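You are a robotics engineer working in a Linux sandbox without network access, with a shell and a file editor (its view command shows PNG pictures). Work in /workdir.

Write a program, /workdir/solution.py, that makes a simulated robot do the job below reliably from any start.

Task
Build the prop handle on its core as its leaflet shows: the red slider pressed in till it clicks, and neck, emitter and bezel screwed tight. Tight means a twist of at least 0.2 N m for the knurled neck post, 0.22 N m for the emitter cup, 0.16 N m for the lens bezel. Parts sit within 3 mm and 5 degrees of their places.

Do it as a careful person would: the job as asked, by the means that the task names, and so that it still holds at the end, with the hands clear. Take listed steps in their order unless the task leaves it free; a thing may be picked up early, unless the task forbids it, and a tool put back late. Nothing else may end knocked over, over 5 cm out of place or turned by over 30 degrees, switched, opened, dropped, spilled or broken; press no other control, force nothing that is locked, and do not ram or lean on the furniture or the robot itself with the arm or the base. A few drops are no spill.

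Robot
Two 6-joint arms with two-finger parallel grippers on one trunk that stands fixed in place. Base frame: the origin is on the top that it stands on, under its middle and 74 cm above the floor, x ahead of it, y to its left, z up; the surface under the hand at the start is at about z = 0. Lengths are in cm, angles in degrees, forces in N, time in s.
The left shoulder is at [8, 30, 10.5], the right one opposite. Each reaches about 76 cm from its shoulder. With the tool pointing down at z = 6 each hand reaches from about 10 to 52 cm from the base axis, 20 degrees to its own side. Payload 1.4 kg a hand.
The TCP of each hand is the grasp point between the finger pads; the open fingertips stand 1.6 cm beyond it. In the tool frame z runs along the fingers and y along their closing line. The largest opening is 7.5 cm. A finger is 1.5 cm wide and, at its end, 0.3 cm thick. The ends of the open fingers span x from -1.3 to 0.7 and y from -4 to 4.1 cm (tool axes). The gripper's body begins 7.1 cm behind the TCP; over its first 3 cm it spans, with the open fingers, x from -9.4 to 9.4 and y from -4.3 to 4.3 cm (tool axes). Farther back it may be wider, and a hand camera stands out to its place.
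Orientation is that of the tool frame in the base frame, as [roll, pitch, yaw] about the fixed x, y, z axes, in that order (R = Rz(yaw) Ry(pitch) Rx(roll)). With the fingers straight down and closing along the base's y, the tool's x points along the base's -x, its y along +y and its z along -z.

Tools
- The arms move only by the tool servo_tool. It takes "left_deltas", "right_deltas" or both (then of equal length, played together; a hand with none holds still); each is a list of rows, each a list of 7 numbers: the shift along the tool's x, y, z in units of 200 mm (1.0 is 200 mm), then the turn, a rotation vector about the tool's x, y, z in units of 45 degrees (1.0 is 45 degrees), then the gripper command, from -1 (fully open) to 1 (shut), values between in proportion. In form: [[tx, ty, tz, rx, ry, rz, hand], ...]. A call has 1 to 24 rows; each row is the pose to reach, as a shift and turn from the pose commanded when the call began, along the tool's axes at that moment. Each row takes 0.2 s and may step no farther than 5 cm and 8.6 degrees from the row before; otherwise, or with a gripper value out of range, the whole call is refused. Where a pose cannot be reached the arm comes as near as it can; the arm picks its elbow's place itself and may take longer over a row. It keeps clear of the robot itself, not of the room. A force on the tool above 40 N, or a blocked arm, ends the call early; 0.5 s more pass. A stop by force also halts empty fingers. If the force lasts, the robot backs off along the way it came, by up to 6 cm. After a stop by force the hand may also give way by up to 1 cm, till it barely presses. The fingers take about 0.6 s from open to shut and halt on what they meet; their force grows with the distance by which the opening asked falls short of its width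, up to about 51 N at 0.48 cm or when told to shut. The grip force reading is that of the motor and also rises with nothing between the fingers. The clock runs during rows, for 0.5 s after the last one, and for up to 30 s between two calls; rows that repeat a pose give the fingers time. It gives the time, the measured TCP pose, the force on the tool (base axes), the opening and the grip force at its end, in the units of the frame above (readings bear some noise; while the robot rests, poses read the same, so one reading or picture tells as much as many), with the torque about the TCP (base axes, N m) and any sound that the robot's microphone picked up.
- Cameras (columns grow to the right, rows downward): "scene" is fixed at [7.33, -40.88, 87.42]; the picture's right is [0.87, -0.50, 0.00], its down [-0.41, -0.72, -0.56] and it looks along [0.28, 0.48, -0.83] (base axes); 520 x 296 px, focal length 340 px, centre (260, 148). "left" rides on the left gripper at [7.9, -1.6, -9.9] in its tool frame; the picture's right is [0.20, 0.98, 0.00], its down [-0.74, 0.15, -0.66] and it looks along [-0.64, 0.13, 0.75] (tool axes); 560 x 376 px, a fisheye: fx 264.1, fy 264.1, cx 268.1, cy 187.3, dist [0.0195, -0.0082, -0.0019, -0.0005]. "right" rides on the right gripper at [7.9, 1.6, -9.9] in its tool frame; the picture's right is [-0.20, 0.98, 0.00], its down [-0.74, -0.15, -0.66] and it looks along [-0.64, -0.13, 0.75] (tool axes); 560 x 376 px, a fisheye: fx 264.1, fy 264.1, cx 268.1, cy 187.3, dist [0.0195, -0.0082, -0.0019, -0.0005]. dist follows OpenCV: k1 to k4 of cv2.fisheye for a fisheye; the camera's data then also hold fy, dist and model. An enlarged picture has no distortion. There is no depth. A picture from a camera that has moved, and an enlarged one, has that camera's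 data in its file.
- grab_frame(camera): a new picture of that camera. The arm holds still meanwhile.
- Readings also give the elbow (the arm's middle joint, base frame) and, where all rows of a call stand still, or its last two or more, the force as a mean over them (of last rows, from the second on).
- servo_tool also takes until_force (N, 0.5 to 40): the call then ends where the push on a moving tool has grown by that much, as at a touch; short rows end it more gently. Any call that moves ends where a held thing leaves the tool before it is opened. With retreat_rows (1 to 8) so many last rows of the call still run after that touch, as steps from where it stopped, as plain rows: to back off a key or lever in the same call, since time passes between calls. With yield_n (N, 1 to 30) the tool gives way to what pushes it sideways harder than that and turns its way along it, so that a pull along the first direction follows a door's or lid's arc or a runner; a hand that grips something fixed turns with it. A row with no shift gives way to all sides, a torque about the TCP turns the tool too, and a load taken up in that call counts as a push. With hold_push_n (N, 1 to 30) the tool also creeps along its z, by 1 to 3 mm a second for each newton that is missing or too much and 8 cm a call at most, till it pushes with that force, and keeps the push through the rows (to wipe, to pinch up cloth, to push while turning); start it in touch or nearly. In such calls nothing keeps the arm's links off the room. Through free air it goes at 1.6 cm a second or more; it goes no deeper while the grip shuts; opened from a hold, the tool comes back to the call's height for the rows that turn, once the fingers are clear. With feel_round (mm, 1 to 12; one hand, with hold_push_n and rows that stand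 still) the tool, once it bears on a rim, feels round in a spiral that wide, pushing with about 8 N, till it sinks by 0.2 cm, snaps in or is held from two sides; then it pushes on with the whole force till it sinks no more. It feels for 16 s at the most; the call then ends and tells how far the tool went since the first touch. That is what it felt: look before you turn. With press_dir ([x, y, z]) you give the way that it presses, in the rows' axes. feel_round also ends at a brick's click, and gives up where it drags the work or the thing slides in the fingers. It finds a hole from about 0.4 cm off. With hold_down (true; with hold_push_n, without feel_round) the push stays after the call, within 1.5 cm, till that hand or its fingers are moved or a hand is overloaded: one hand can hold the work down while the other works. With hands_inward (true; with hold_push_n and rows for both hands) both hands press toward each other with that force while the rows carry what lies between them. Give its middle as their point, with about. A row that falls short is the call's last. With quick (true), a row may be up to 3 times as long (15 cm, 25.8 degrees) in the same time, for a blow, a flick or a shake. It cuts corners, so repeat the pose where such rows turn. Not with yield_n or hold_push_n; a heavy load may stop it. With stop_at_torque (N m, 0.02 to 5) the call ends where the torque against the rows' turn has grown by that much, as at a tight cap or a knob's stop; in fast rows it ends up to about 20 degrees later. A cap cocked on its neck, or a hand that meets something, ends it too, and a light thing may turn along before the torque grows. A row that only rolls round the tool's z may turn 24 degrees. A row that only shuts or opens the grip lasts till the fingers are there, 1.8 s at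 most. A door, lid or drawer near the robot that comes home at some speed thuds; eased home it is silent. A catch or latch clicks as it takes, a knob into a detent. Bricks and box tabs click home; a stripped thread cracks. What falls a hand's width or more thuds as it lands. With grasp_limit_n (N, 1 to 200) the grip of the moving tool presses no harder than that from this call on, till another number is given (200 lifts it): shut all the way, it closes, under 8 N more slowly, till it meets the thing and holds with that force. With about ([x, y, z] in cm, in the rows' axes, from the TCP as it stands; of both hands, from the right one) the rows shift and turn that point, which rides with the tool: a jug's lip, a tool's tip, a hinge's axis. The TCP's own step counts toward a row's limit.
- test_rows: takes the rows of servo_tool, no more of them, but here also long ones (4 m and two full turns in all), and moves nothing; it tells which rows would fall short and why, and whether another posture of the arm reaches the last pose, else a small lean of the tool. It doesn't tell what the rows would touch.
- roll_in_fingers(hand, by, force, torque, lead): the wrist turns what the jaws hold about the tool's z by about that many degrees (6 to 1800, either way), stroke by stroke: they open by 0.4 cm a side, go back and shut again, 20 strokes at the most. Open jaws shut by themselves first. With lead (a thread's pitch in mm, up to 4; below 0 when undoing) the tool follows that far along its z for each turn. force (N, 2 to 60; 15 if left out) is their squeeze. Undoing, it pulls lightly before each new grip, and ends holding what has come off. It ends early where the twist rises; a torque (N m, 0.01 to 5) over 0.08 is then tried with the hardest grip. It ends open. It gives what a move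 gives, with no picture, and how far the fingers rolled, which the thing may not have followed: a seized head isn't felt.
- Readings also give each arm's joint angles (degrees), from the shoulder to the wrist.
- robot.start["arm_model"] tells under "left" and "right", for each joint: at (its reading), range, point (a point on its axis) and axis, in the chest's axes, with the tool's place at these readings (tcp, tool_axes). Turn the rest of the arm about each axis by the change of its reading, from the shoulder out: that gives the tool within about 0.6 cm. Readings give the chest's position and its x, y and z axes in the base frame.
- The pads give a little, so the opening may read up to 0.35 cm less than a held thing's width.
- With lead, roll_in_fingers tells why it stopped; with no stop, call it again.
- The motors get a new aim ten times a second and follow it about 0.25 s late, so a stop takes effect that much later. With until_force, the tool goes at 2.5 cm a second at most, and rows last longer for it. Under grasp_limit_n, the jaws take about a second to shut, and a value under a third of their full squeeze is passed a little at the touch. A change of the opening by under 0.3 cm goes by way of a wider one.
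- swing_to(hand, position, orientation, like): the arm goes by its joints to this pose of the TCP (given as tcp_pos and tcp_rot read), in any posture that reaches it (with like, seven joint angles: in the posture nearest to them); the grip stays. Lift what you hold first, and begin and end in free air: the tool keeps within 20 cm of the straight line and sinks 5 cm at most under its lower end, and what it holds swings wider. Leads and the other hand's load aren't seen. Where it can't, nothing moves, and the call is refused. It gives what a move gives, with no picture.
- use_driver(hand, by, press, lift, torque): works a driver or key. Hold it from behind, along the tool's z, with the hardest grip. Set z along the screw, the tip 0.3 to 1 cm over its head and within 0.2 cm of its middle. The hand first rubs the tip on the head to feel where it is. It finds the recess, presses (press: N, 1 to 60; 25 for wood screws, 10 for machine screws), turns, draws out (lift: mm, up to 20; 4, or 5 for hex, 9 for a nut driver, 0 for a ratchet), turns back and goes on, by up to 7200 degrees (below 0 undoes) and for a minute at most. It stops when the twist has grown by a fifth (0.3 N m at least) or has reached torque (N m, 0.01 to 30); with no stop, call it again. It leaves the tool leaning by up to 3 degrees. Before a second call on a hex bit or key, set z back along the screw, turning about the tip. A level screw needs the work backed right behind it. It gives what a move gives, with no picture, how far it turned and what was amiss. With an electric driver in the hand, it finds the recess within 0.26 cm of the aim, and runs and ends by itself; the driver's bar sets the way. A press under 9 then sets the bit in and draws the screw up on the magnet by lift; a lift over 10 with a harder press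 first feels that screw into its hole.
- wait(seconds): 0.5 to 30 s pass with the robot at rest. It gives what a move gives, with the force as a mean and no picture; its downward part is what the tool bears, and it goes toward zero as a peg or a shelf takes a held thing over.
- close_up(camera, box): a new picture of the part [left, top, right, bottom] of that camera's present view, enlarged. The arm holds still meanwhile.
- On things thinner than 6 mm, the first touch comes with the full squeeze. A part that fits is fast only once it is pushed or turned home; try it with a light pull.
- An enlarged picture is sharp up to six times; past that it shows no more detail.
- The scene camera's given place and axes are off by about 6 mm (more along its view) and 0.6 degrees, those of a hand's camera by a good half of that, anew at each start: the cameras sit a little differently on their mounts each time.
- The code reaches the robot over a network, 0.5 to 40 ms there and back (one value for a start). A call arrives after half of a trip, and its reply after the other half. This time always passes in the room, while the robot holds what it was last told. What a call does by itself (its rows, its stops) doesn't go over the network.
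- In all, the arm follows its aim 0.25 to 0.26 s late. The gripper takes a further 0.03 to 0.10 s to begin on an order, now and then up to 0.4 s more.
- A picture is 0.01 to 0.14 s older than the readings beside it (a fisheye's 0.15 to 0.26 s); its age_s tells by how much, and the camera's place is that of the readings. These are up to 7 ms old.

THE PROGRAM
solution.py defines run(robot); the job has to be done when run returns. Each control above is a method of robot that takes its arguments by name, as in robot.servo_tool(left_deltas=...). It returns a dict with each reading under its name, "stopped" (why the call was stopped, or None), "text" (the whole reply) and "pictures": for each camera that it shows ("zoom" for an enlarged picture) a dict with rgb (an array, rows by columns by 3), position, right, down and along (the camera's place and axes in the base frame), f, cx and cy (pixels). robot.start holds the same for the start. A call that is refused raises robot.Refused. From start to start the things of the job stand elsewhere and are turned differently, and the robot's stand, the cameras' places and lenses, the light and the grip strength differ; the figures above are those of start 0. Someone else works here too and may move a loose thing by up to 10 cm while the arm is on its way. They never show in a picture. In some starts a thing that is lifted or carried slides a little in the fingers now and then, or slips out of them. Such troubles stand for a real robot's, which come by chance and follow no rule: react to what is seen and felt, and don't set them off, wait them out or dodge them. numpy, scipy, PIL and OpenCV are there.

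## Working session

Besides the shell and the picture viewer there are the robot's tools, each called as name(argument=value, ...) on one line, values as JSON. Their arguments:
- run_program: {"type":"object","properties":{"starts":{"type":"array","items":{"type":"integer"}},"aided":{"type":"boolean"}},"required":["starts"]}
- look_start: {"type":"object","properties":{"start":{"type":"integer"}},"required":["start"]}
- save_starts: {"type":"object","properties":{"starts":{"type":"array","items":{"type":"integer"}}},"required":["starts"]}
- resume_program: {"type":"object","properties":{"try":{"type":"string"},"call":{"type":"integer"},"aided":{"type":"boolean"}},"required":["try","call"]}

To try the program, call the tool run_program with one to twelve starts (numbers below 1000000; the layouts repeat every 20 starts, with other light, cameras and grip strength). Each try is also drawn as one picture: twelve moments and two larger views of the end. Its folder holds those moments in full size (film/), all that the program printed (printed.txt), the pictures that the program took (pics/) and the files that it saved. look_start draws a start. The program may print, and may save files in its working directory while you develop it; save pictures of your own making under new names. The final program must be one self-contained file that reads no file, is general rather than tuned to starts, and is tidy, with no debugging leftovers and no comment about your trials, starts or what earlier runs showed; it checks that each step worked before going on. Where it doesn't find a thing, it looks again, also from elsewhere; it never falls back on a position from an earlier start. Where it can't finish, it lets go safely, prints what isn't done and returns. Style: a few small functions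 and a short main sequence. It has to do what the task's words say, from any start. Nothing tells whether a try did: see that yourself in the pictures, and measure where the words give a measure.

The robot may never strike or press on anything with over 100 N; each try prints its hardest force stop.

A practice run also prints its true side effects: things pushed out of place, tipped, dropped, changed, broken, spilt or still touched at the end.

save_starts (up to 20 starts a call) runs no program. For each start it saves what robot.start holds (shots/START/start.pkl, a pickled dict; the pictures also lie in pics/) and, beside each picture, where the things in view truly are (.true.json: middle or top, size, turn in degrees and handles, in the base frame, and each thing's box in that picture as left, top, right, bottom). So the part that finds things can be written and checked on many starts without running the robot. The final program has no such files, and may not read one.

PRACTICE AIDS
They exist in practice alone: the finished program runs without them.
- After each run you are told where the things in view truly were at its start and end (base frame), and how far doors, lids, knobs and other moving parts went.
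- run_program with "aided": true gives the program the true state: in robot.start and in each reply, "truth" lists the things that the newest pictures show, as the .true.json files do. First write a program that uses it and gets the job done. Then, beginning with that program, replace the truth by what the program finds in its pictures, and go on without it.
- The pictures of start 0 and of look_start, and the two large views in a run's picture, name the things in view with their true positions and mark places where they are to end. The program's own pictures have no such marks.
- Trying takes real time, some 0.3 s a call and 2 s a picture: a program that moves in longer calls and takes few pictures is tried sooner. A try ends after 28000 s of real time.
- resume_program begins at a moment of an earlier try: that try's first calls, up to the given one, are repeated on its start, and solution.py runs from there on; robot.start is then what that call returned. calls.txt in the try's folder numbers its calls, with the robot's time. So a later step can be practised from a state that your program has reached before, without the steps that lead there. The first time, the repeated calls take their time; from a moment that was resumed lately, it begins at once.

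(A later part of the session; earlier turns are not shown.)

```bash
cd /workdir && sed -n 1,420p src/f_job.py
```

```text
# ---------------------------------------------------------------- the work

# Where a hand stands to look over the table: x, y to its own side, z and heading.
LOOKOUTS = [(20, 16, 15, -30), (26, 26, 15, 0), (24, 20, 15, -85), (26, 36, 14, 55), (38, 24, 14, -60), (26, 20, 13, -125),
            (24, 40, 12, 100)]


class Workshop:
    """The two arms at the kit."""

    def __init__(self, robot):
        self.robot, self.kit = robot, Kit((33, 3))
        self.arms = [Arm(robot, 'left'), Arm(robot, 'right')]
        self.worker = self.arms[0]  # the arm that has last gone for a part
        self.seat, self.entry = np.eye(4), 0.  # where the present part belongs, and how far above that it enters
        self.mishaps, self.lifted, self.caught = 0, False, False  # caught: its thread or latch has taken it

    def other(self, arm):
        return self.arms[arm is self.arms[0]]

    def around(self, arm):
        """All that an arm has to keep clear of; the other arm comes last."""
        other = self.other(arm)
        return self.kit.obstacles() + [Spheres(other.spheres(other.T, other.gap) + [0, 0, 0, 2])]

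    def hands(self):
        return [finger for arm in self.arms for finger in arm.fingers()]

    def travel(self, arm, goal, rest=3):
        arm.watching = None
        reply = arm.follow(route(arm, goal, self.around(arm), arm.load), rest=rest)
        if reply['stopped']:
            raise Trouble(f'the {arm.name} arm was stopped on its way: {reply["stopped"]}')

    def room_for(self, arm, T, work, enough):
        """How far an arm at a pose keeps from the other arm at some poses (work), if that is not enough."""
        return min(Spheres(self.other(arm).spheres(W, OPEN)).clearance(arm.spheres(T, OPEN), enough) for W in work)

    def park(self, arm, work=()):
        """Takes an arm back to its side, away from the other arm and its next poses."""
        rests = [pose((x, y * arm.side, 17), leaning(heading * arm.side, 30)) for x, y, heading in ((26, 32, 0), (24, 42, 35))]
        work = [self.other(arm).T, *work]
        self.travel(arm, max(rests, key=lambda T: self.room_for(arm, T, work, 6 + 3 * self.mishaps)), rest=0)

    def make_way(self, arm, work):
        """Parks the other arm, if it is near these poses of an arm."""
        other, enough = self.other(arm), 3.5 + 3 * self.mishaps
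        if self.room_for(other, other.T, work, enough) < enough:
            self.park(other, work)

    # ------------------------------------------------------------ finding

    def find_kit(self):
        """Finds the kit in a hand camera's view: the best of some fits that begin at several places in front of the robot."""
        for x, y, heading in ((22, 26, -25), (26, 30, -50), (24, 28, 0)):
            for arm in self.arms:
                self.travel(arm, pose((x, y * arm.side, 15), leaning(heading * arm.side, 0)))
                view, (J, _) = arm.look(), arm.model.camera_errors(arm.q, arm.play)
                C, guesses = J @ arm.model.C @ J.T + spread([3, 2.5, 0], 0), [(32, y) for y in range(-9, 22, 6)]
                trials = [(Fit([view], Kit(guess).landmarks(), view.eye, C, arm.fingers()), guess) for guess in guesses]
                fit, guess = max(trials, key=lambda trial: trial[0].score)
                if fit.score > .45:
                    return Kit(guess + (fit.x[:3] @ fit.motion[:3, :3])[:2])
        raise Trouble('the kit is not to be seen')

    def calibrate(self, arm):
        """Looks at the kit from several sides, to learn how the arm differs from its readings."""
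        self.travel(arm, pose((30, 28 * arm.side, 15), leaning(0, 30)))
        arm.find_fingers()
        good = 0
        for x, y, z, heading, lean in [(4, 22, 12, 0, 0), (2, 19, 11, -45, 15), (-5, 24, 10, 10, 35), (-5, 26, 17, -20, 20),
                                       (0, 15, 21, -45, 40), (-2, 25, 11, -60, 35), (-8, 16, 14, 0, 25), (4, 30, 14, -40, 25)]:
            T = pose(self.kit.board.p + (x, y * arm.side, z), leaning(heading * arm.side, lean))
            if good < 6 and fits(arm, [T], OPEN, self.around(arm), 1.):
                self.travel(arm, T)
                good += arm.register(arm.look(), self.kit.landmarks(), self.hands()) is not None
        self.park(arm)
        if good < 3:
            raise Trouble(f'the {arm.name} camera does not find the kit')

    def survey(self):
        """Finds the kit, calibrates both arms on it, and finds the parts that lie loose."""
        self.kit = self.find_kit()
        for arm in self.arms:
            self.calibrate(arm)
        self.search()

    def lookouts(self, near):
        """Arms and their poses from which the table is seen: at first over a point, if one is given, and round it."""
        shift, close = np.random.default_rng(self.mishaps).normal(size=4) * min(self.mishaps, 2), []
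        posts = [(arm, pose((x, y * arm.side, z) + shift[:3] * [1.5, 1.5, 0], leaning(heading * arm.side + 8 * shift[3], 0)))
                 for x, y, z, heading in LOOKOUTS for arm in self.arms[::-1]]
        if near is None:
            return posts
        for turn, arm in product((0, 50, -50), (self.worker, self.other(self.worker))):
            heading = bearing(arm, near) + turn + 8 * shift[3]
            close.append((arm, pose(near * [1, 1, 0] + rot(2, heading) @ (-5, 0, 14), leaning(heading, 5))))
        return close + sorted(posts, key=lambda post: np.linalg.norm(post[1][:3, 3] - near))

    def search(self, near=None):
        """Looks over the table from one place after another, till no part is missing."""
        for arm, T in self.lookouts(near):
            if self.kit.missing() and fits(arm, [T], OPEN, self.kit.obstacles(), 1., 2):
                try:
                    self.make_way(arm, [T])
                    arm.opening = OPEN
                    self.travel(arm, T)
                except Trouble:
                    continue
                self.spot(arm)

    def spot(self, arm):
        """Takes a close look at all that has the colour of a missing part, and notes the parts that it finds."""
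        view, blockers = arm.look(), arm.fingers() + self.around(arm)[-1:]
        arm.register(view, self.kit.landmarks(), blockers)
        for name, spot in strangers(view, self.kit, blockers, sorted(self.kit.missing())):
            part = name in self.kit.missing() and recognise(arm.look(spot, 5), name, spot, self.kit, blockers)
            if part:
                part.loose = True
                self.kit.parts.insert(0, part)

    def sight(self, arm, part):
        """Looks whether a waiting part is where it was taken to be, and corrects its pose."""
        arm.register(arm.look(), self.kit.landmarks(), self.hands())
        view = arm.look(part.middle, 4.5)
        if part.loose:
            seen = recognise(view, part.name, part.middle, self.kit, self.hands(), part)
        else:
            others = [other for other in self.kit.landmarks() if other is not part] + self.kit.fittings[:3] + [self.kit.board]
            seen, fit = refit(view, part, [.4, .4, .08], [.7, .7, 3], self.hands() + others)
            seen = self.kit.levelled(seen, view.eye) if fit.score > .35 else None
        if seen is None:
            if part.loose or self.mishaps:
                self.kit.parts.remove(part)
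            raise Trouble(f'the {part.name} is not where it was')
        change, part.T = twist_between(part.T, seen.T, part.middle), seen.T
        if np.linalg.norm(change[:3]) > 1.2 or np.degrees(np.linalg.norm(change[3:])) > 10:
            raise Trouble(f'the {part.name} lies otherwise than it seemed')

    # ------------------------------------------------------------ picking up and putting down

    def pick(self, arm, part, grasp):
        """Takes a waiting part and lifts it clear."""
        self.worker = arm
        self.make_way(arm, [above(part.T @ grasp, distance) for distance in (0, 6)])
        arm.opening = width_of(part.name, grasp) + 1.6
        self.travel(arm, above(part.T @ grasp, 4))
        self.sight(arm, part)
        G = part.T @ grasp
        arm.follow([above(G, 1.2)], step=1.5, rest=1)
        if arm.follow([G], step=.4, until_force=8)['stopped'] and np.linalg.norm((arm.T - G)[:3, 3]) > .3:
            arm.follow([above(G, 4)])
            raise Trouble(f'the fingers met something at the {part.name}')
        arm.settle(G, .12)
        arm.grip(0, grasp_limit_n=200)
        arm.load = squared(part.at(inv(arm.T) @ part.T), grasp)
        if arm.holds():
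            arm.follow([raised(arm.T, 1.8)], step=.6, free=False)
        if not arm.holds():
            arm.load = None
            arm.grip(width_of(part.name, grasp) + 1.6)
            arm.follow([above(G, 4)], step=2)
            if self.mishaps % 2:
                self.kit.parts.remove(part)
            raise Trouble(f'the fingers have missed the {part.name}')
        self.kit.parts.remove(part)
        self.lifted, on_core = True, np.linalg.norm((part.p - self.kit.stack[0].p)[:2]) < 1
        arm.follow([raised(arm.target, max(4, on_core * (self.kit.stack[0].height - part.p[2])))], step=1 if on_core else 2)
        self.check_grip(arm)

    def check_grip(self, arm):
        if not arm.holds():
            raise Trouble(f'the {arm.load.name} has slipped from the fingers')

    def let_go(self, arm):
        """Opens the fingers and draws the hand back."""
        arm.load = None
        arm.grip(arm.gap + 1.2)
        here = arm.T
        away = [pose(rot(2, heading_of(here)) @ (-4.5, 0, dz)) @ here for dz in (2.5, 1, 4, 0)]
        arm.follow([max(away, key=lambda T: min(arm.clearance(T, arm.gap, self.around(arm), limit=1.), arm.room(T) / 4))], step=1.5, rest=3)

    def set_down(self, arm):
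        """Puts the held part on a free place. It may topple there, so it counts as missing."""
        ways = list(placings(arm, self.kit, arm.load, self.kit.free_places(), self.mishaps, anyhow=True))
        if not ways:
            raise Trouble(f'there is no place to put the {arm.load.name} down')
        G = next((part for part in ways[:30] if self.plan(settled(part, self.kit))), ways[0]).T @ inv(arm.load.T)
        self.make_way(arm, [G, raised(G, 6)])
        self.travel(arm, raised(G, 4), rest=0)
        arm.follow([raised(G, 1.2)], step=1.5, rest=1)
        arm.follow([raised(G, .1)], step=.3, until_force=4)
        arm.load = None
        arm.grip(arm.gap + 1.2)
        arm.follow([raised(G, 4)], step=1.5)

    def rearrange(self, part):
        """Lays a part down in a handier way."""
        places, skews = self.kit.free_places(), [0] if part.name in CLOCKED else [0, -12, 12]
        for arm, grasp in grasps(self.arms, self.kit, part, range(-180, 180, 5), skews, 45 if part.tilt > 135 else 0, self.mishaps):
            if any(placings(arm, self.kit, part.at(inv(grasp)), places, 0)):
                self.pick(arm, part, grasp)
                return self.set_down(arm)
        self.kit.parts.remove(part)

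    # ------------------------------------------------------------ leading a part to its seat

    def plan(self, part):
        return plan(self.arms, self.kit, part, self.seat, self.entry, self.mishaps)

    def watch(self, arm, point, work):
        """Brings an arm to where its camera sees a point from the side of the other hand's poses (work)."""
        best = heading_of(work[0]) - 85 * arm.side
        if arm.watching is not None and abs(arm.watching[0] - best) < 25 and np.linalg.norm(arm.watching[1] - point) < 3:
            if self.room_for(arm, arm.T, work, 3.5) >= 3.5:
                return
        for heading in sorted(range(-120, 121, 10), key=lambda h: abs(h - best) + .3 * abs(h - bearing(arm, point))):
            for distance, height, lean in ((11, 9, 48), (14, 10, 50), (7, 8, 50), (13, -6, 63), (9, -4, 63)):
                T = pose(point + rot(2, heading) @ (-distance, 0, height), leaning(heading, lean))
                if fits(arm, [T], OPEN, self.kit.obstacles(), 1.) and self.room_for(arm, T, work, 4) >= 4:
                    arm.opening = OPEN
                    self.travel(arm, T)
                    arm.watching = heading, point
                    return
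        raise Trouble(f'the {arm.name} arm finds no place to watch from')

    def bring(self, name):
        """Takes a part and holds it over the stack. Gives the arm, and the seats to which it can turn the part."""
        part = next((part for part in self.kit.parts if part.name == name), None)
        if part is None:
            raise Trouble(f'the {name} is not to be seen')
        way = self.plan(part)
        if way is None:
            self.rearrange(part)
            raise Trouble(f'no grasp fits the {name} as it lay')
        arm, grasp, seats = way
        start = raised(seats[len(seats) // 2], self.entry)
        work = [raised(start, dz) @ grasp for dz in (0, 4, -min(9, self.entry))]
        self.make_way(arm, work)
        self.pick(arm, part, grasp)
        self.travel(arm, raised(start, 2.5) @ inv(arm.load.T), rest=0)
        self.watch(self.other(arm), start[:3, 3], work)
        return arm, seats

    def measure(self, arm, point, doubt):
        """Sees from both hands how the held part lies to the stack, and corrects its pose in the hand."""
        held, axes, blockers = arm.load.at(arm.T @ arm.load.T), np.kron(np.eye(2), arm.T[:3, :3]), self.hands()
        x, C = np.zeros(6), axes @ spread(np.array([1, .4, 1]) * doubt, np.array([3, 10, 3]) * doubt) @ axes.T
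        if held.name != 'slider' and not is_across(held.name, inv(arm.load.T)):
            C[5, 5] += np.radians(10 * doubt) ** 2
        origin, seen = apply(arm.T, PAD * UP), 0
        for eye in (arm, self.other(arm)):
            view, moved = eye.look(point, 3.4), held.at(twist(x, origin) @ held.T)
            anchor = eye.register(view, self.kit.stack, blockers + [moved], enough=.3, doubt=.1)
            sight = unit(point - view.eye)
            depth, nod = np.r_[.25 * sight, 0, 0, 0], np.r_[0, 0, 0, np.radians(2) * unit(np.cross(sight, UP))]
            noise = spread(.02, .5) + np.outer(depth, depth) + np.outer(nod, nod)
            fit = Fit([view], [moved], origin, C + noise, blockers + self.kit.stack)
            if anchor and fit.score > .3:
                x, C = fit.update(x, C, np.eye(6), noise)
                seen += 1
        arm.load = held.at(inv(arm.T) @ twist(x, origin) @ held.T)
        return seen

    def align(self, arm, goal, doubt=.3):
        """Holds the part at a goal near the stack, as both cameras see it."""
        sightings = 0
        for _ in range(5):
            arm.rest()
            self.check_grip(arm)
            before = arm.T @ arm.load.T
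            seen = self.measure(arm, before[:3, 3] + .3 * UP, doubt)
            change, doubt = twist_between(before, arm.T @ arm.load.T), .15 if seen == 2 else .5
            arm.settle(goal @ inv(arm.load.T))
            sightings += seen
            if seen == 2 and np.linalg.norm(change[:3]) < .15 and np.degrees(np.linalg.norm(change[3:])) < 2:
                return
        if sightings < 2:
            raise Trouble(f'the {arm.load.name} is not to be seen in the hand')

    def height(self, arm, seat):
        return (arm.T @ arm.load.T)[2, 3] - seat[2, 3]

    def lead_down(self, arm, seat, depth, slack):
        """Lowers the held part to depth cm over its seat. Where it meets something, it is aligned anew."""
        entry = self.entry
        for attempt in range(7):
            arm.follow([raised(seat, entry + .6) @ inv(arm.load.T)], step=.8, rest=1)
            aim = pose(rot(2, 90 * attempt) @ (.12 * (attempt > 1), 0, 0)) @ seat
            self.align(arm, raised(aim, entry + .3))
            for dz, step in ((max(entry - 1.6, depth), .2), (depth, .5)):
                if arm.follow([raised(aim, dz) @ inv(arm.load.T)], step=step, until_force=5 + attempt, free=False)['stopped'] or dz == depth:
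                    break
            self.check_grip(arm)
            if self.height(arm, seat) < depth + slack:
                return
            entry = min(entry, self.height(arm, seat))
        raise Trouble(f'the {arm.load.name} does not go on')

    def eyes(self, arm, point):
        """The arms as they stand, and then as they see a point from elsewhere."""
        yield from (arm, self.other(arm))
        for eye in (arm, self.other(arm)):
            try:
                eye.watching = None
                self.watch(eye, point, [self.other(eye).T])
                yield eye
            except Trouble:
                continue

    def check_seat(self, arm, done=True, expected=True):
        """Makes sure that the topmost part sits as it should. If not, it is struck off the stack and waits where it is seen."""
        *rest, part = self.kit.stack
        sightings = []
        for eye in self.eyes(arm, part.middle):
            view = eye.look(part.middle, 4.5)
            eye.register(view, rest + [self.kit.holder], self.hands() + [part], enough=.3, doubt=.1)
            guesses = [part.at(part.T @ pose(R=rot(2, turn))) for turn in range(0, 360, 3 if part.name in DRAG else 360)]
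            seen, fit = max((refit(view, guess, [.06, .06, .15], [.5, .5, 4], self.hands() + rest) for guess in guesses),
                            key=evidence)
            turn = wrapped(heading_of(seen.T) - heading_of(part.T)) * (part.name in DRAG)
            likely = expected or part.name in COLOURS and coloured(view, seen, self.hands() + rest)
            score = fit.score - .2 * (not likely) - (fit.x[2] < -.25)
            if score > .35 and done and fit.x[2] < .25 and abs(turn) < 2.5:
                part.T = part.T @ pose(R=rot(2, turn))
                return
            sightings.append((score, seen))
        self.kit.stack.pop()
        score, seen = max(sightings, key=lambda sighting: sighting[0])
        if score > .4:
            self.kit.parts.insert(0, seen)
        raise Trouble(f'the {part.name} does not sit on the stack as it should')

    def leave(self, arm, seat):
        """Leaves the held part at its seat."""
        self.kit.stack.append(arm.load.at(seat))
        self.let_go(arm)
        self.check_seat(arm)

    # ------------------------------------------------------------ the three ways to mount a part

    def slip_on(self, arm, seats):
        """Lowers a part on to the stack, as far as the hand can go."""
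        seat, lowest = seats[len(seats) // 2], self.entry
        while lowest > .05 and fits(arm, [raised(seat, max(lowest - .2, .05)) @ inv(arm.load.T)], arm.gap + .3, self.kit.obstacles(), .1):
            lowest = max(lowest - .2, .05)
        self.lead_down(arm, seat, lowest, .3)
        self.leave(arm, seat)

    def press_in(self, arm, seats):
        """Leads a part into its slot and presses it till it clicks."""
        arm.clicked = False
        self.lead_down(arm, seats[0], .1, .9)
        for force in (1.5, 3, 4.5, 6):
            if not arm.clicked:
                arm.press(raised(seats[0], .1) @ inv(arm.load.T), force)
        arm.press(seats[0] @ inv(arm.load.T), 0)
        if not arm.clicked:
            raise Trouble(f'the {arm.load.name} has not clicked')
        self.caught = True
        self.leave(arm, seats[0])

    def screw_on(self, arm, seats):
        """Screws a part on, stroke by stroke, till it is tight."""
        seats = seats[len(seats) // 2 - 5:][:11]
        self.lead_down(arm, seats[5], THREAD - .1, .3)
        (pitch, tight, _), grasp, height = SCREWED[arm.load.name], inv(arm.load.T), self.height(arm, seats[0])
        self.make_way(arm, [T @ grasp for T in seats[::2]])
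        self.caught, opening, stroke, drag = True, arm.gap + 1, seats[5:], []
        for _ in range(50):
            heights = height - .1 - pitch * np.arange(len(stroke)) * STEP / 360
            if arm.follow([raised(T, dz) @ grasp for T, dz in zip(stroke, heights)][1:], turn=8, free=False, stop_at_torque=tight)['stopped']:
                if self.tighten(arm, seats, grasp, opening, np.median(drag or 0) + 1.6 * tight):
                    return self.leave(arm, seats[0])
            drag.append(arm.moment[2])
            height, stroke = max(heights[-1] + .1, 0), seats
            self.regrip(arm, [raised(T, height) @ grasp for T in seats], opening)
        raise Trouble(f'the {arm.load.name} does not get tight')

    def regrip(self, arm, stroke, opening):
        """Opens the fingers, goes back to the beginning of a stroke and grips again."""
        arm.grip(opening)
        arm.follow([T for T in stroke[:0:-1] if wrapped(heading_of(T) - heading_of(arm.T)) > 3] + stroke[:1], turn=8, rest=1)
        arm.grip(0)
        self.check_grip(arm)

    def tighten(self, arm, seats, grasp, opening, torque):
        """Turns on in small steps till the twist, read at rest, has come to torque."""
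        self.regrip(arm, [T @ grasp for T in seats], opening)
        turn, twists = 0, [0.]
        while np.mean(twists[-2:]) <= torque and turn < STEP * (len(seats) - 2):
            turn += SCREWED[arm.load.name][2]
            arm.follow([seats[0] @ pose(R=rot(2, -turn)) @ grasp], free=False, rest=3)
            twists.append(arm.moment[2])
        arm.follow([arm.T], free=False)
        return np.mean(twists[-2:]) > torque

    # ------------------------------------------------------------ mishaps

    def empty_hand(self):
        """Lets a part go that is on the stack or lost, and puts any other down."""
        arm = self.worker
        if arm.load:
            offset = (arm.T @ arm.load.T - self.seat)[:3, 3]
            if self.caught or arm.gap < .3 or np.hypot(*offset[:2]) < 1 and offset[2] < self.entry - .3:
                self.let_go(arm)
            else:
                arm.follow([raised(arm.T, 2)], step=1)
                self.set_down(arm)

    def recover(self, name):
        """Empties the hand and finds the part again. Tells whether it has slid down to its seat by itself."""
        self.empty_hand()
        near, simple = apply(self.worker.T, PAD * UP), name not in (*SCREWED, 'slider')
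        if self.lifted and name in self.kit.missing() and np.linalg.norm((near - self.seat[:3, 3])[:2]) < 6:
            self.kit.stack.append(Body(name, SHAPES[name], raised(self.seat, 0 if simple else THREAD)))
            try:
                self.check_seat(self.worker, done=simple, expected=False)
                return True
            except Trouble:
```

```bash
cd /workdir && sed -n 420,460p src/f_job.py; cat src/d_kit.py
```

```text
            except Trouble:
                pass
        self.search(near)
        return False

    def mount(self, name, height):
        """Mounts the next part, with its foot at this height. After a mishap it clears up and tries again."""
        (self.seat, self.entry), self.lifted, self.caught = self.kit.seat(name, height), False, False
        work = self.press_in if name == 'slider' else self.screw_on if name in SCREWED else self.slip_on
        for self.mishaps in range(14):
            try:
                if not (self.mishaps and self.recover(name)):
                    work(*self.bring(name))
                return
            except Trouble as trouble:
                print(f'Mishap: {trouble}.')
                if self.caught:
                    break
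        self.empty_hand()
        raise Trouble(f'the {name} could not be mounted')


def run(robot):
    shop, to_do = Workshop(robot), list(LEAFLET)
    try:
        shop.survey()
        while to_do:
            shop.mount(*to_do[0])
            to_do.pop(0)
        print('The handle is built.')
    except Trouble as trouble:
        print(f'Stopped: {trouble}. Not mounted: {", ".join(name for name, _ in to_do)}.')
    for arm in shop.arms:
        try:
            shop.park(arm)
        except Trouble as trouble:
            print(f'Not parked: {trouble}.')
# ---------------------------------------------------------------- the kit

def ring(radius, height, chamfer=.08, hole=.46):
    return Lathe((hole, 0), (radius - chamfer, 0), (radius, chamfer), (radius, height - chamfer),
                 (radius - chamfer, height), (hole, height), (hole, 0))


def fin(radius):
    return Lathe((.46, 0), (.85, 0), (.85, .2), (radius - .06, .2), (radius, .26), (radius, .74), (radius - .06, .8),
                 (.85, .8), (.85, 1), (.46, 1), (.46, 0))


def post(top):
    """The profile of a post with a threaded end."""
    return (.395, top - 1.42), (.365, top - 1.4), (.365, top - .2), (.3, top), (0, top)


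def bar(x, y, foot, top, chamfer):
    """A block of these half sizes with bevelled edges, and a chamfer at its foot."""
    levels = (foot, chamfer), (foot + chamfer, 0), (top - .02, 0), (top, .02)
    return Hull([(sx * (x - inset - bevel), sy * (y - inset - .02 + bevel), z)
                 for z, inset in levels for bevel, sx, sy in product((0, .02), (-1, 1), (-1, 1))])


def wire(corners, height, radius):
    """Straight pieces of round wire that lie level, from corner to corner."""
    pieces = []
    for a, b in zip(np.array(corners), np.array(corners[1:])):
        side = np.r_[unit(b - a)[::-1] * [-1, 1], 0]
        section = [radius * (side * np.cos(t) + UP * np.sin(t)) for t in np.linspace(0, 2 * np.pi, 12, endpoint=False)]
        pieces.append(Hull([np.r_[end, height] + s for end in (a, b) for s in section]))
    return pieces


SHAPES = {
    'belt ring': [ring(1.75, .5), *wire([(-.71, -1.4), (-.83, -3), (-.47, -3.34), (.47, -3.34), (.83, -3), (.71, -1.4)], .25, .17)],
    'collar': [ring(1.98, 1, .09)],
    'leather ring': [ring(1.735, 1.6, .12)],
    'brass spacer': [ring(1.8, .5)],
    'housing': [ring(1.75, 4.2), block((-3.12, -1.42), (-1.04, 1.04), (1.45, 4.18)),
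                block((-2.83, -2.08), (-.75, .75), (4.17, 4.19), hollow=True)],
    'slider': [bar(.34, .7, .05, 2, .1), bar(.31, .69, 2, 3.6, .02)],
    'copper ring': [ring(1.75, .7, .15)],
    'neck': [Lathe((0, 0), (1.28, 0), (1.34, .06), (1.34, 1.74), (1.28, 1.8), (.395, 1.8), *post(5.8))],
    'small fin': [fin(1.5)],
    'medium fin': [fin(1.9)],
    'large fin': [fin(2.3)],
    'cup': [Lathe((0, 0), (1.22, 0), (1.28, .06), (1.28, .6), (2.06, 1.28), (2.06, 2.42), (2.01, 2.57), (1.66, 2.57),
                  (1.66, 3.16), (1.42, 3.16), (1.42, 1.8), (0, 1.8))],
    'lamp': [Lathe((0, 0), (1.28, 0), (1.345, .07), (1.345, 2.2), (1.245, 2.3), (.99, 2.3), (.93, 2.24), (.93, 1.7), (0, 1.7))],
    'lens': [Lathe((0, 0), (.79, 0), (.88, .09), (.88, .52), (.79, .61), (1.305, .61), (1.325, .63), (1.325, 1.38), (1.02, 1.38),
                   (1.02, 1.69), (.76, 1.92), (.4, 2.02), (0, 2.08))],
    'bezel': [Lathe((1.75, 1), (1.75, 0), (2.07, 0), (2.14, .08), (2.14, 2.62), (2.07, 2.7), (1.1, 2.7), (1.1, 2.3), (1.75, 2.3),
                    (1.75, 1))],
    'core': [Lathe((0, 3.6), (.395, 3.6), *post(19.05))],
    'holder': [Lathe((0, 1.2), (4, 1.2), (4, 2.9), (3.8, 3.1), (0, 3.1))],
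    'peg': [Lathe((0, 1.2), (.88, 1.2), (.88, 2), (.37, 2), (.37, 3.3), (0, 3.3))],
    'slider rest': [block((-1.16, 1.16), (-1.55, 1.55), (1.2, 2.35))],
    'lens rest': [block((-1.6, 1.6), (-1.6, 1.6), (1.2, 2))],
    'board': [block((-13.3, 38), (-43, 43), (0, 1.2))],
    'leaflet': [Hull([(x, y, z) for x, z in ((19.1, 1.2), (37, 30.5), (38, 1.2)) for y in (-21.5, 21.5)])],
    'table and walls': [block((-99, 99), (-99, 99), (-9, 0)), block((39, 60), (-99, 99), (0, 99)),
                        block((-99, 99), (-80, -57), (0, 99))],
    'trunk': [Lathe((0, 0), (6.3, 0), (6.3, 8), (4, 11), (4, 70), (0, 70))],
    'shoulder': [Lathe((0, 0), (4.3, 0), (4.3, 5), (6.3, 8), (6.3, 20), (0, 20)), block((-4.5, 4.3), (-10.8, 10.8), (0, 1.2))],
}
# The leaflet: the parts in their order, and the height of each one's foot on the core.
LEAFLET = [('belt ring', 3.6), ('collar', 4.1), ('leather ring', 5.1), ('brass spacer', 6.7), ('leather ring', 7.2),
           ('brass spacer', 8.8), ('leather ring', 9.3), ('brass spacer', 10.9), ('leather ring', 11.4), ('housing', 13),
           ('slider', 15.2), ('copper ring', 17.2), ('neck', 17.9), ('small fin', 19.7), ('medium fin', 20.7),
           ('large fin', 21.7), ('cup', 22.7), ('lamp', 24.5), ('lens', 26.2), ('bezel', 25.2)]
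# Where the parts wait, on the kit's board. Lamp, lens and bezel lie anywhere.
PEGS = [('belt ring', 0, 11), ('collar', 7.8, 26), ('leather ring', -7.8, 18.5), ('leather ring', 7.8, 11),
        ('leather ring', 0, 18.5), ('leather ring', 7.8, 18.5), ('brass spacer', 0, 33.5), ('brass spacer', -7.8, 26),
        ('brass spacer', -7.8, 11), ('housing', 0, 26), ('copper ring', -7.8, -26.6), ('small fin', -7.8, -11),
        ('medium fin', 7.8, -26.6), ('large fin', 0, -11), ('neck', 0, -18.8), ('cup', 7.8, -18.8)]
# How high above its foot a part is gripped, and its width there.
GRIPS = {'belt ring': (.25, 3.35), 'collar': (.5, 3.8), 'leather ring': (.9, 3.3), 'brass spacer': (.25, 3.4),
         'housing': (3.8, 3.35), 'slider': (3.1, 1.4), 'copper ring': (.45, 3.3), 'neck': (1.85, 2.65),
         'small fin': (.55, 3), 'medium fin': (.55, 3.8), 'large fin': (.55, 4.6), 'cup': (2, 4.2), 'lamp': (2, 2.7),
         'lens': (1.35, 2.67), 'bezel': (1.9, 4.25)}
# Gripped across, along their x, two parts have another middle and width.
ACROSS = {'housing': (-.73, 4.78), 'slider': (0, .58)}
CLOCKED = ('belt ring', 'housing', 'slider')
TWO_SIDED = ('belt ring', 'collar', 'leather ring', 'brass spacer', 'copper ring', 'small fin', 'medium fin', 'large fin')
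# A screwed part's pitch (cm), the least twist that makes it tight (N m), and the step (degrees) by which it is tightened.
SCREWED = {'neck': (.125, .2, 4), 'cup': (.125, .22, 4), 'bezel': (.15, .16, 3)}
# Tightening drags the rings on the core clockwise, so these go on turned back by as many degrees.
DRAG = {'belt ring': 1, 'housing': 8.5}
BOARD, PEG, HOLDER, THREAD = 1.2, 2., 3.1, .5
# The board's colour (see chroma), and how the parts' colours differ from it; the others are grey.
BOARD_COLOUR, GREY = (.11, .03, -.14), (-.2, 0, .2)
COLOURS = {'leather ring': (.15, -.07, -.08), 'brass spacer': (.21, .17, -.38), 'neck': (.29, .17, -.46), 'slider': (.62, -.29, -.33),
           'copper ring': (.33, 0, -.33), 'lamp': (-.55, -.05, .6), 'lens': (-.42, .35, .07), 'bezel': (.37, -.04, -.33)}


def body(name, p):
    return Body(name, SHAPES[name], pose(p))


class Kit:
    """What is known of the things: the parts that wait, the stack on the core, and what stands fixed."""

    def __init__(self, middle):
        def at(name, x=0., y=0., z=0.):
            return body(name, np.r_[middle, 0] + (x, y, z))
        self.parts = [at(name, x, y, PEG) for name, x, y in PEGS] + [at('slider', 7.8, -11, BOARD)]
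        self.holder, self.board, self.stack = at('holder', -.8, .07), at('board'), [at('core', -.8, .07)]
        self.fittings = [self.holder, at('slider rest', 7.8, -11), at('lens rest', 0, -26.6)] + [at('peg', x, y) for _, x, y in PEGS]
        self.room = [self.board, at('leaflet'), at('table and walls'), body('trunk', (0, 0, 0))]
        self.room += [body('shoulder', np.array(SHOULDER) * [1, side, 0]) for side in (1, -1)]

    def ground(self, points, overhang=0.):
        """The height of the board or the table under some points."""
        corners = self.board.p + self.board.shapes[0].corners
        return BOARD * ((points > corners.min(0) - overhang) & (points < corners.max(0) + overhang))[..., :2].all(-1)

    def floor(self, point, overhang):
        """The same under one point, unless that is over the core's holder."""
        return HOLDER if np.linalg.norm((point - self.holder.p)[:2]) < 4 + overhang else self.ground(point, overhang)

    def levelled(self, part, eye):
        """A part that is seen to stand about upright on table, board or peg is taken to stand exactly so."""
        pegs = [PEG for fitting in self.fittings[2:] if np.linalg.norm((fitting.p - part.p)[:2]) < 1.5]
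        floor = min((0, BOARD, *pegs), key=lambda z: abs(z - part.p[2]))
        if part.tilt > 6 or abs(floor - part.p[2]) > .9:
            return part
        middle = part.middle + (eye - part.middle) * (floor - part.p[2]) / (eye - part.middle)[2]
        return part.at(pose((*middle[:2], floor), rot(2, heading_of(part.T))))

    def missing(self):
        """The names of the parts that neither wait at a known place nor sit on the core."""
        names = [name for name, _ in LEAFLET]
        for part in self.parts + self.stack[1:]:
            names.remove(part.name)
        return set(names)

    def seat(self, name, height):
        """The next part's pose on the stack, and how far above that it enters."""
        if name == 'slider':
            housing = self.stack[-1]
            return housing.T @ pose((-2.45, 0, height - housing.p[2])), housing.p[2] + housing.height - height
        top = max(part.p[2] + part.height for part in self.stack)
        return self.stack[0].T @ pose(height * UP, rot(2, DRAG.get(name, 0))), top - height

    def free_places(self):
        """Level places on board and table with room for a part and the fingers."""
        places = np.array(list(product(range(14, 54, 3), range(-45, 48, 3), [0])), float)
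        places[:, 2] = self.ground(places, 3)
        things = self.obstacles(self.board)
        return [place for place in places[places[:, 2] == self.ground(places, -3)]
                if all(thing.clearance(np.array([[*place + 3.6 * UP, 3.5], [*place + 2 * UP, 1.9]]), 0) >= 0 for thing in things)]

    def landmarks(self):
        return self.parts + self.stack + [self.holder]

    def obstacles(self, but=None):
        return [thing for thing in self.room + self.stack + self.parts + self.fittings if thing is not but]


def chroma(logs):
    """The logarithms of a colour's channels, less their mean."""
    return logs - logs.mean(-1, keepdims=True)


def background(logs, seen):
    """The smooth colours of a surface that is seen at some cells of a grid, without what lies on it."""
    median = np.median(logs[seen], axis=0)
    weight = np.float32(seen & (np.linalg.norm(chroma(logs - median), axis=-1) < .2) & (np.abs(logs - median).mean(-1) < .6))
    return (cv2.blur(logs * weight[..., None], (45, 45)) + .01 * median) / (cv2.blur(weight, (45, 45))[..., None] + .01)


def strangers(view, kit, blockers, names, cell=.3):
    """Where a view shows something in the colour of one of these parts, before board or table: the largest first."""
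    grid = np.stack(np.meshgrid(np.arange(-3, 66, cell), np.arange(-57, 60, cell), [0], indexing='ij'), -1)[:, :, 0]
    grid[..., 2] = kit.ground(grid) + .1
    free, on_board = np.linalg.norm(grid - view.eye, axis=-1) < 50, grid[..., 2] > BOARD
    free[free] = unhidden(view, grid[free], [*blockers, *kit.obstacles()])
    free = cv2.erode(free.astype(np.uint8), np.ones((3, 3))) > 0
    if (free & on_board).sum() < 100:
        return []
    logs = 2 * np.log(sample(cv2.GaussianBlur(view.tones, (0, 0), .7), view.project(grid).clip(0, view.size - 1)))
    board = background(logs, free & on_board)
    usual = np.where(on_board[..., None], board, background(logs, free & ~on_board) if (free & ~on_board).any() else board)
    change, found = np.linalg.norm(chroma(logs - usual), axis=-1), []
    odd = free & (change + .3 * np.abs((logs - usual).mean(-1)) > .27)
    for name in names:
        misfit = np.linalg.norm(chroma(logs - board) - COLOURS.get(name, GREY), axis=-1)
        mask = cv2.morphologyEx((odd & (misfit < np.minimum(change, .4))).astype(np.uint8), cv2.MORPH_CLOSE, np.ones((3, 3)))
        count, labels = cv2.connectedComponents(cv2.morphologyEx(mask, cv2.MORPH_OPEN, np.ones((3, 3))))
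        blobs = [grid[labels == label] for label in range(1, count)]
        found += [(len(blob), name, blob.mean(0)) for blob in blobs if 1.5 < len(blob) * cell ** 2 < 70]
    return [blob[1:] for blob in sorted(found, key=lambda blob: -blob[0])]


@lru_cache(None)
def corners_of(name, first=0):
    """Points whose hull covers a part's shapes, from the first on."""
    turns = [rot(2, degrees) for degrees in range(0, 360, 15)]
    return np.concatenate([shape.corners if isinstance(shape, Hull) else [R @ (r, 0, z) for R in turns for r, z in shape.profile]
                           for shape in SHAPES[name][first:]])


def resting(name, R, place):
    """A part that is turned by R and stands with its middle over a place."""
    corners = corners_of(name) @ R.T
    return Body(name, SHAPES[name], pose(place - [*(corners.min(0) + corners.max(0))[:2] / 2, corners[:, 2].min()], R))


def attitudes(name):
    """Ways in which a part may lie, some 15 degrees apart; the slider lies on one of its faces."""
    if name == 'slider':
        return [rot(2, yaw) @ R for yaw in range(0, 360, 6) for R in (np.eye(3), rot(0, 90), rot(1, 90))]
    return [rot(2, yaw) @ rot(1, tilt) @ rot(2, spin) for tilt in range(0, 91 if name in TWO_SIDED else 181, 15)
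            for yaw in np.linspace(0, 360, max(1, round(24 * np.sin(np.radians(tilt)))), endpoint=False)
            for spin in range(0, 360, 15 if name in CLOCKED else 360)]


def candidates(view, name, spot, kit, scale):
    """The poses of a part, resting about in line with a spot, whose outlines match a view best."""
    matcher, slope, found = Matcher(view, scale / 9, 20), (view.eye - spot) / (view.eye - spot)[2], []
    for R in attitudes(name):
        rise = np.ptp(corners_of(name) @ R[2]) / 2
        ground = kit.floor(spot + slope * (rise + BOARD / 2 - spot[2]), .5)
        middle = spot + slope * (rise + ground - spot[2])
        part = resting(name, R, middle - rise * UP)
        _, pixels, normals, _ = outline(view, [part], spacing=scale / 6)
        distinct = np.unique(pixels * 4 // scale @ (1, 999), return_index=True)[1]
        match = (matcher.match(pixels[distinct], normals[distinct]) - .15) * (len(distinct) + 8)
        shift = np.array(np.unravel_index(match.argmax(), match.shape)[::-1]) - 20
        ray = view.ray(view.project(middle) + shift * matcher.shrink)
        found.append((match.max(), part.at(pose(view.eye + ray * (middle - view.eye)[2] / ray[2] - middle) @ part.T)))
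    return [part for _, part in sorted(found, key=lambda candidate: -candidate[0])[:24]]


def refit(view, part, shift, turn, blockers):
    """A part as it fits a view near its given pose, and the fit."""
    fit = Fit([view], [part], part.middle, spread(shift, turn), blockers, guesses=2)
    return part.at(fit.motion @ part.T), fit


def evidence(trial):
    """How much speaks for a part and its fit: the edges that are found count for it, the others against it."""
    return trial[1].count * (trial[1].score - (.38 if trial[0].tilt < 30 else .44))


def coloured(view, part, blockers):
    """Whether what a view shows within a part's outline has its colour rather than the board's."""
    pixels = outline(view, [part], blockers)[1]
    if not len(pixels):
        return False
    seen = chroma(2 * np.log(sample(view.tones, (.85 * pixels + .15 * pixels.mean(0))[None])[0])) - BOARD_COLOUR
    return np.mean(np.linalg.norm(seen - COLOURS.get(part.name, GREY), axis=1) < np.linalg.norm(seen, axis=1)) > .3


def improved(view, parts, blockers, rounds, turns=(0, 0, 180)):
    """The best fit that is found from some poses of a part, by nudging the best ones and turning them over."""
    trials, random = [refit(view, part, .3, 5, blockers) for part in parts], np.random.default_rng(0)
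    for count in range(rounds, 0, -1):
        for (part, _), turn in product(sorted(trials, key=evidence)[-count:], turns):
            nudge = twist(random.normal(size=6) * [.1, .1, .1, .07, .07, .07] * (turn == 0), part.middle)
            trials.append(refit(view, part.at(nudge @ part.T @ twist([0, 0, 0, np.radians(turn), 0, 0], part.height / 2 * UP)), .3, 5, blockers))
    return max(trials, key=evidence)


def share_in_sight(view, part, blockers):
    return len(outline(view, [part], blockers)[0]) / (len(outline(view, [part])[0]) + 1)


def recognise(view, name, spot, kit, blockers, guess=None):
    """A part as it lies, if a view shows it in line with a spot. A guess at it is kept unless another way fits better."""
    scale, blockers = view.f / np.linalg.norm(view.eye - spot), [*blockers, *kit.obstacles(guess)]
    if guess and share_in_sight(view, guess, blockers) < .4:
        return guess
    small = view.shrunk(max(1, scale / 22))
    best = improved(small, candidates(view, name, spot, kit, scale), blockers, 4, (0, 0, 180 * (name not in TWO_SIDED)))
    ends_alike = name in ('lamp', 'bezel') and abs(angle(best[0].T[:3, 2], view.eye - best[0].middle) - 90) < 15
    if guess:
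        trial = improved(small, [guess], blockers, 2, (0, 0))
        best = trial if ends_alike or evidence(trial) > .7 * evidence(best) else best
    elif ends_alike or share_in_sight(view, best[0], blockers) < .55:
        return None
    if evidence(best) > 16 and (best[1].score > .65 or best[1].score > .5 and coloured(view, best[0], blockers)):
        return kit.levelled(refit(view, best[0], .1, 2, blockers)[0], view.eye)
    return None
```

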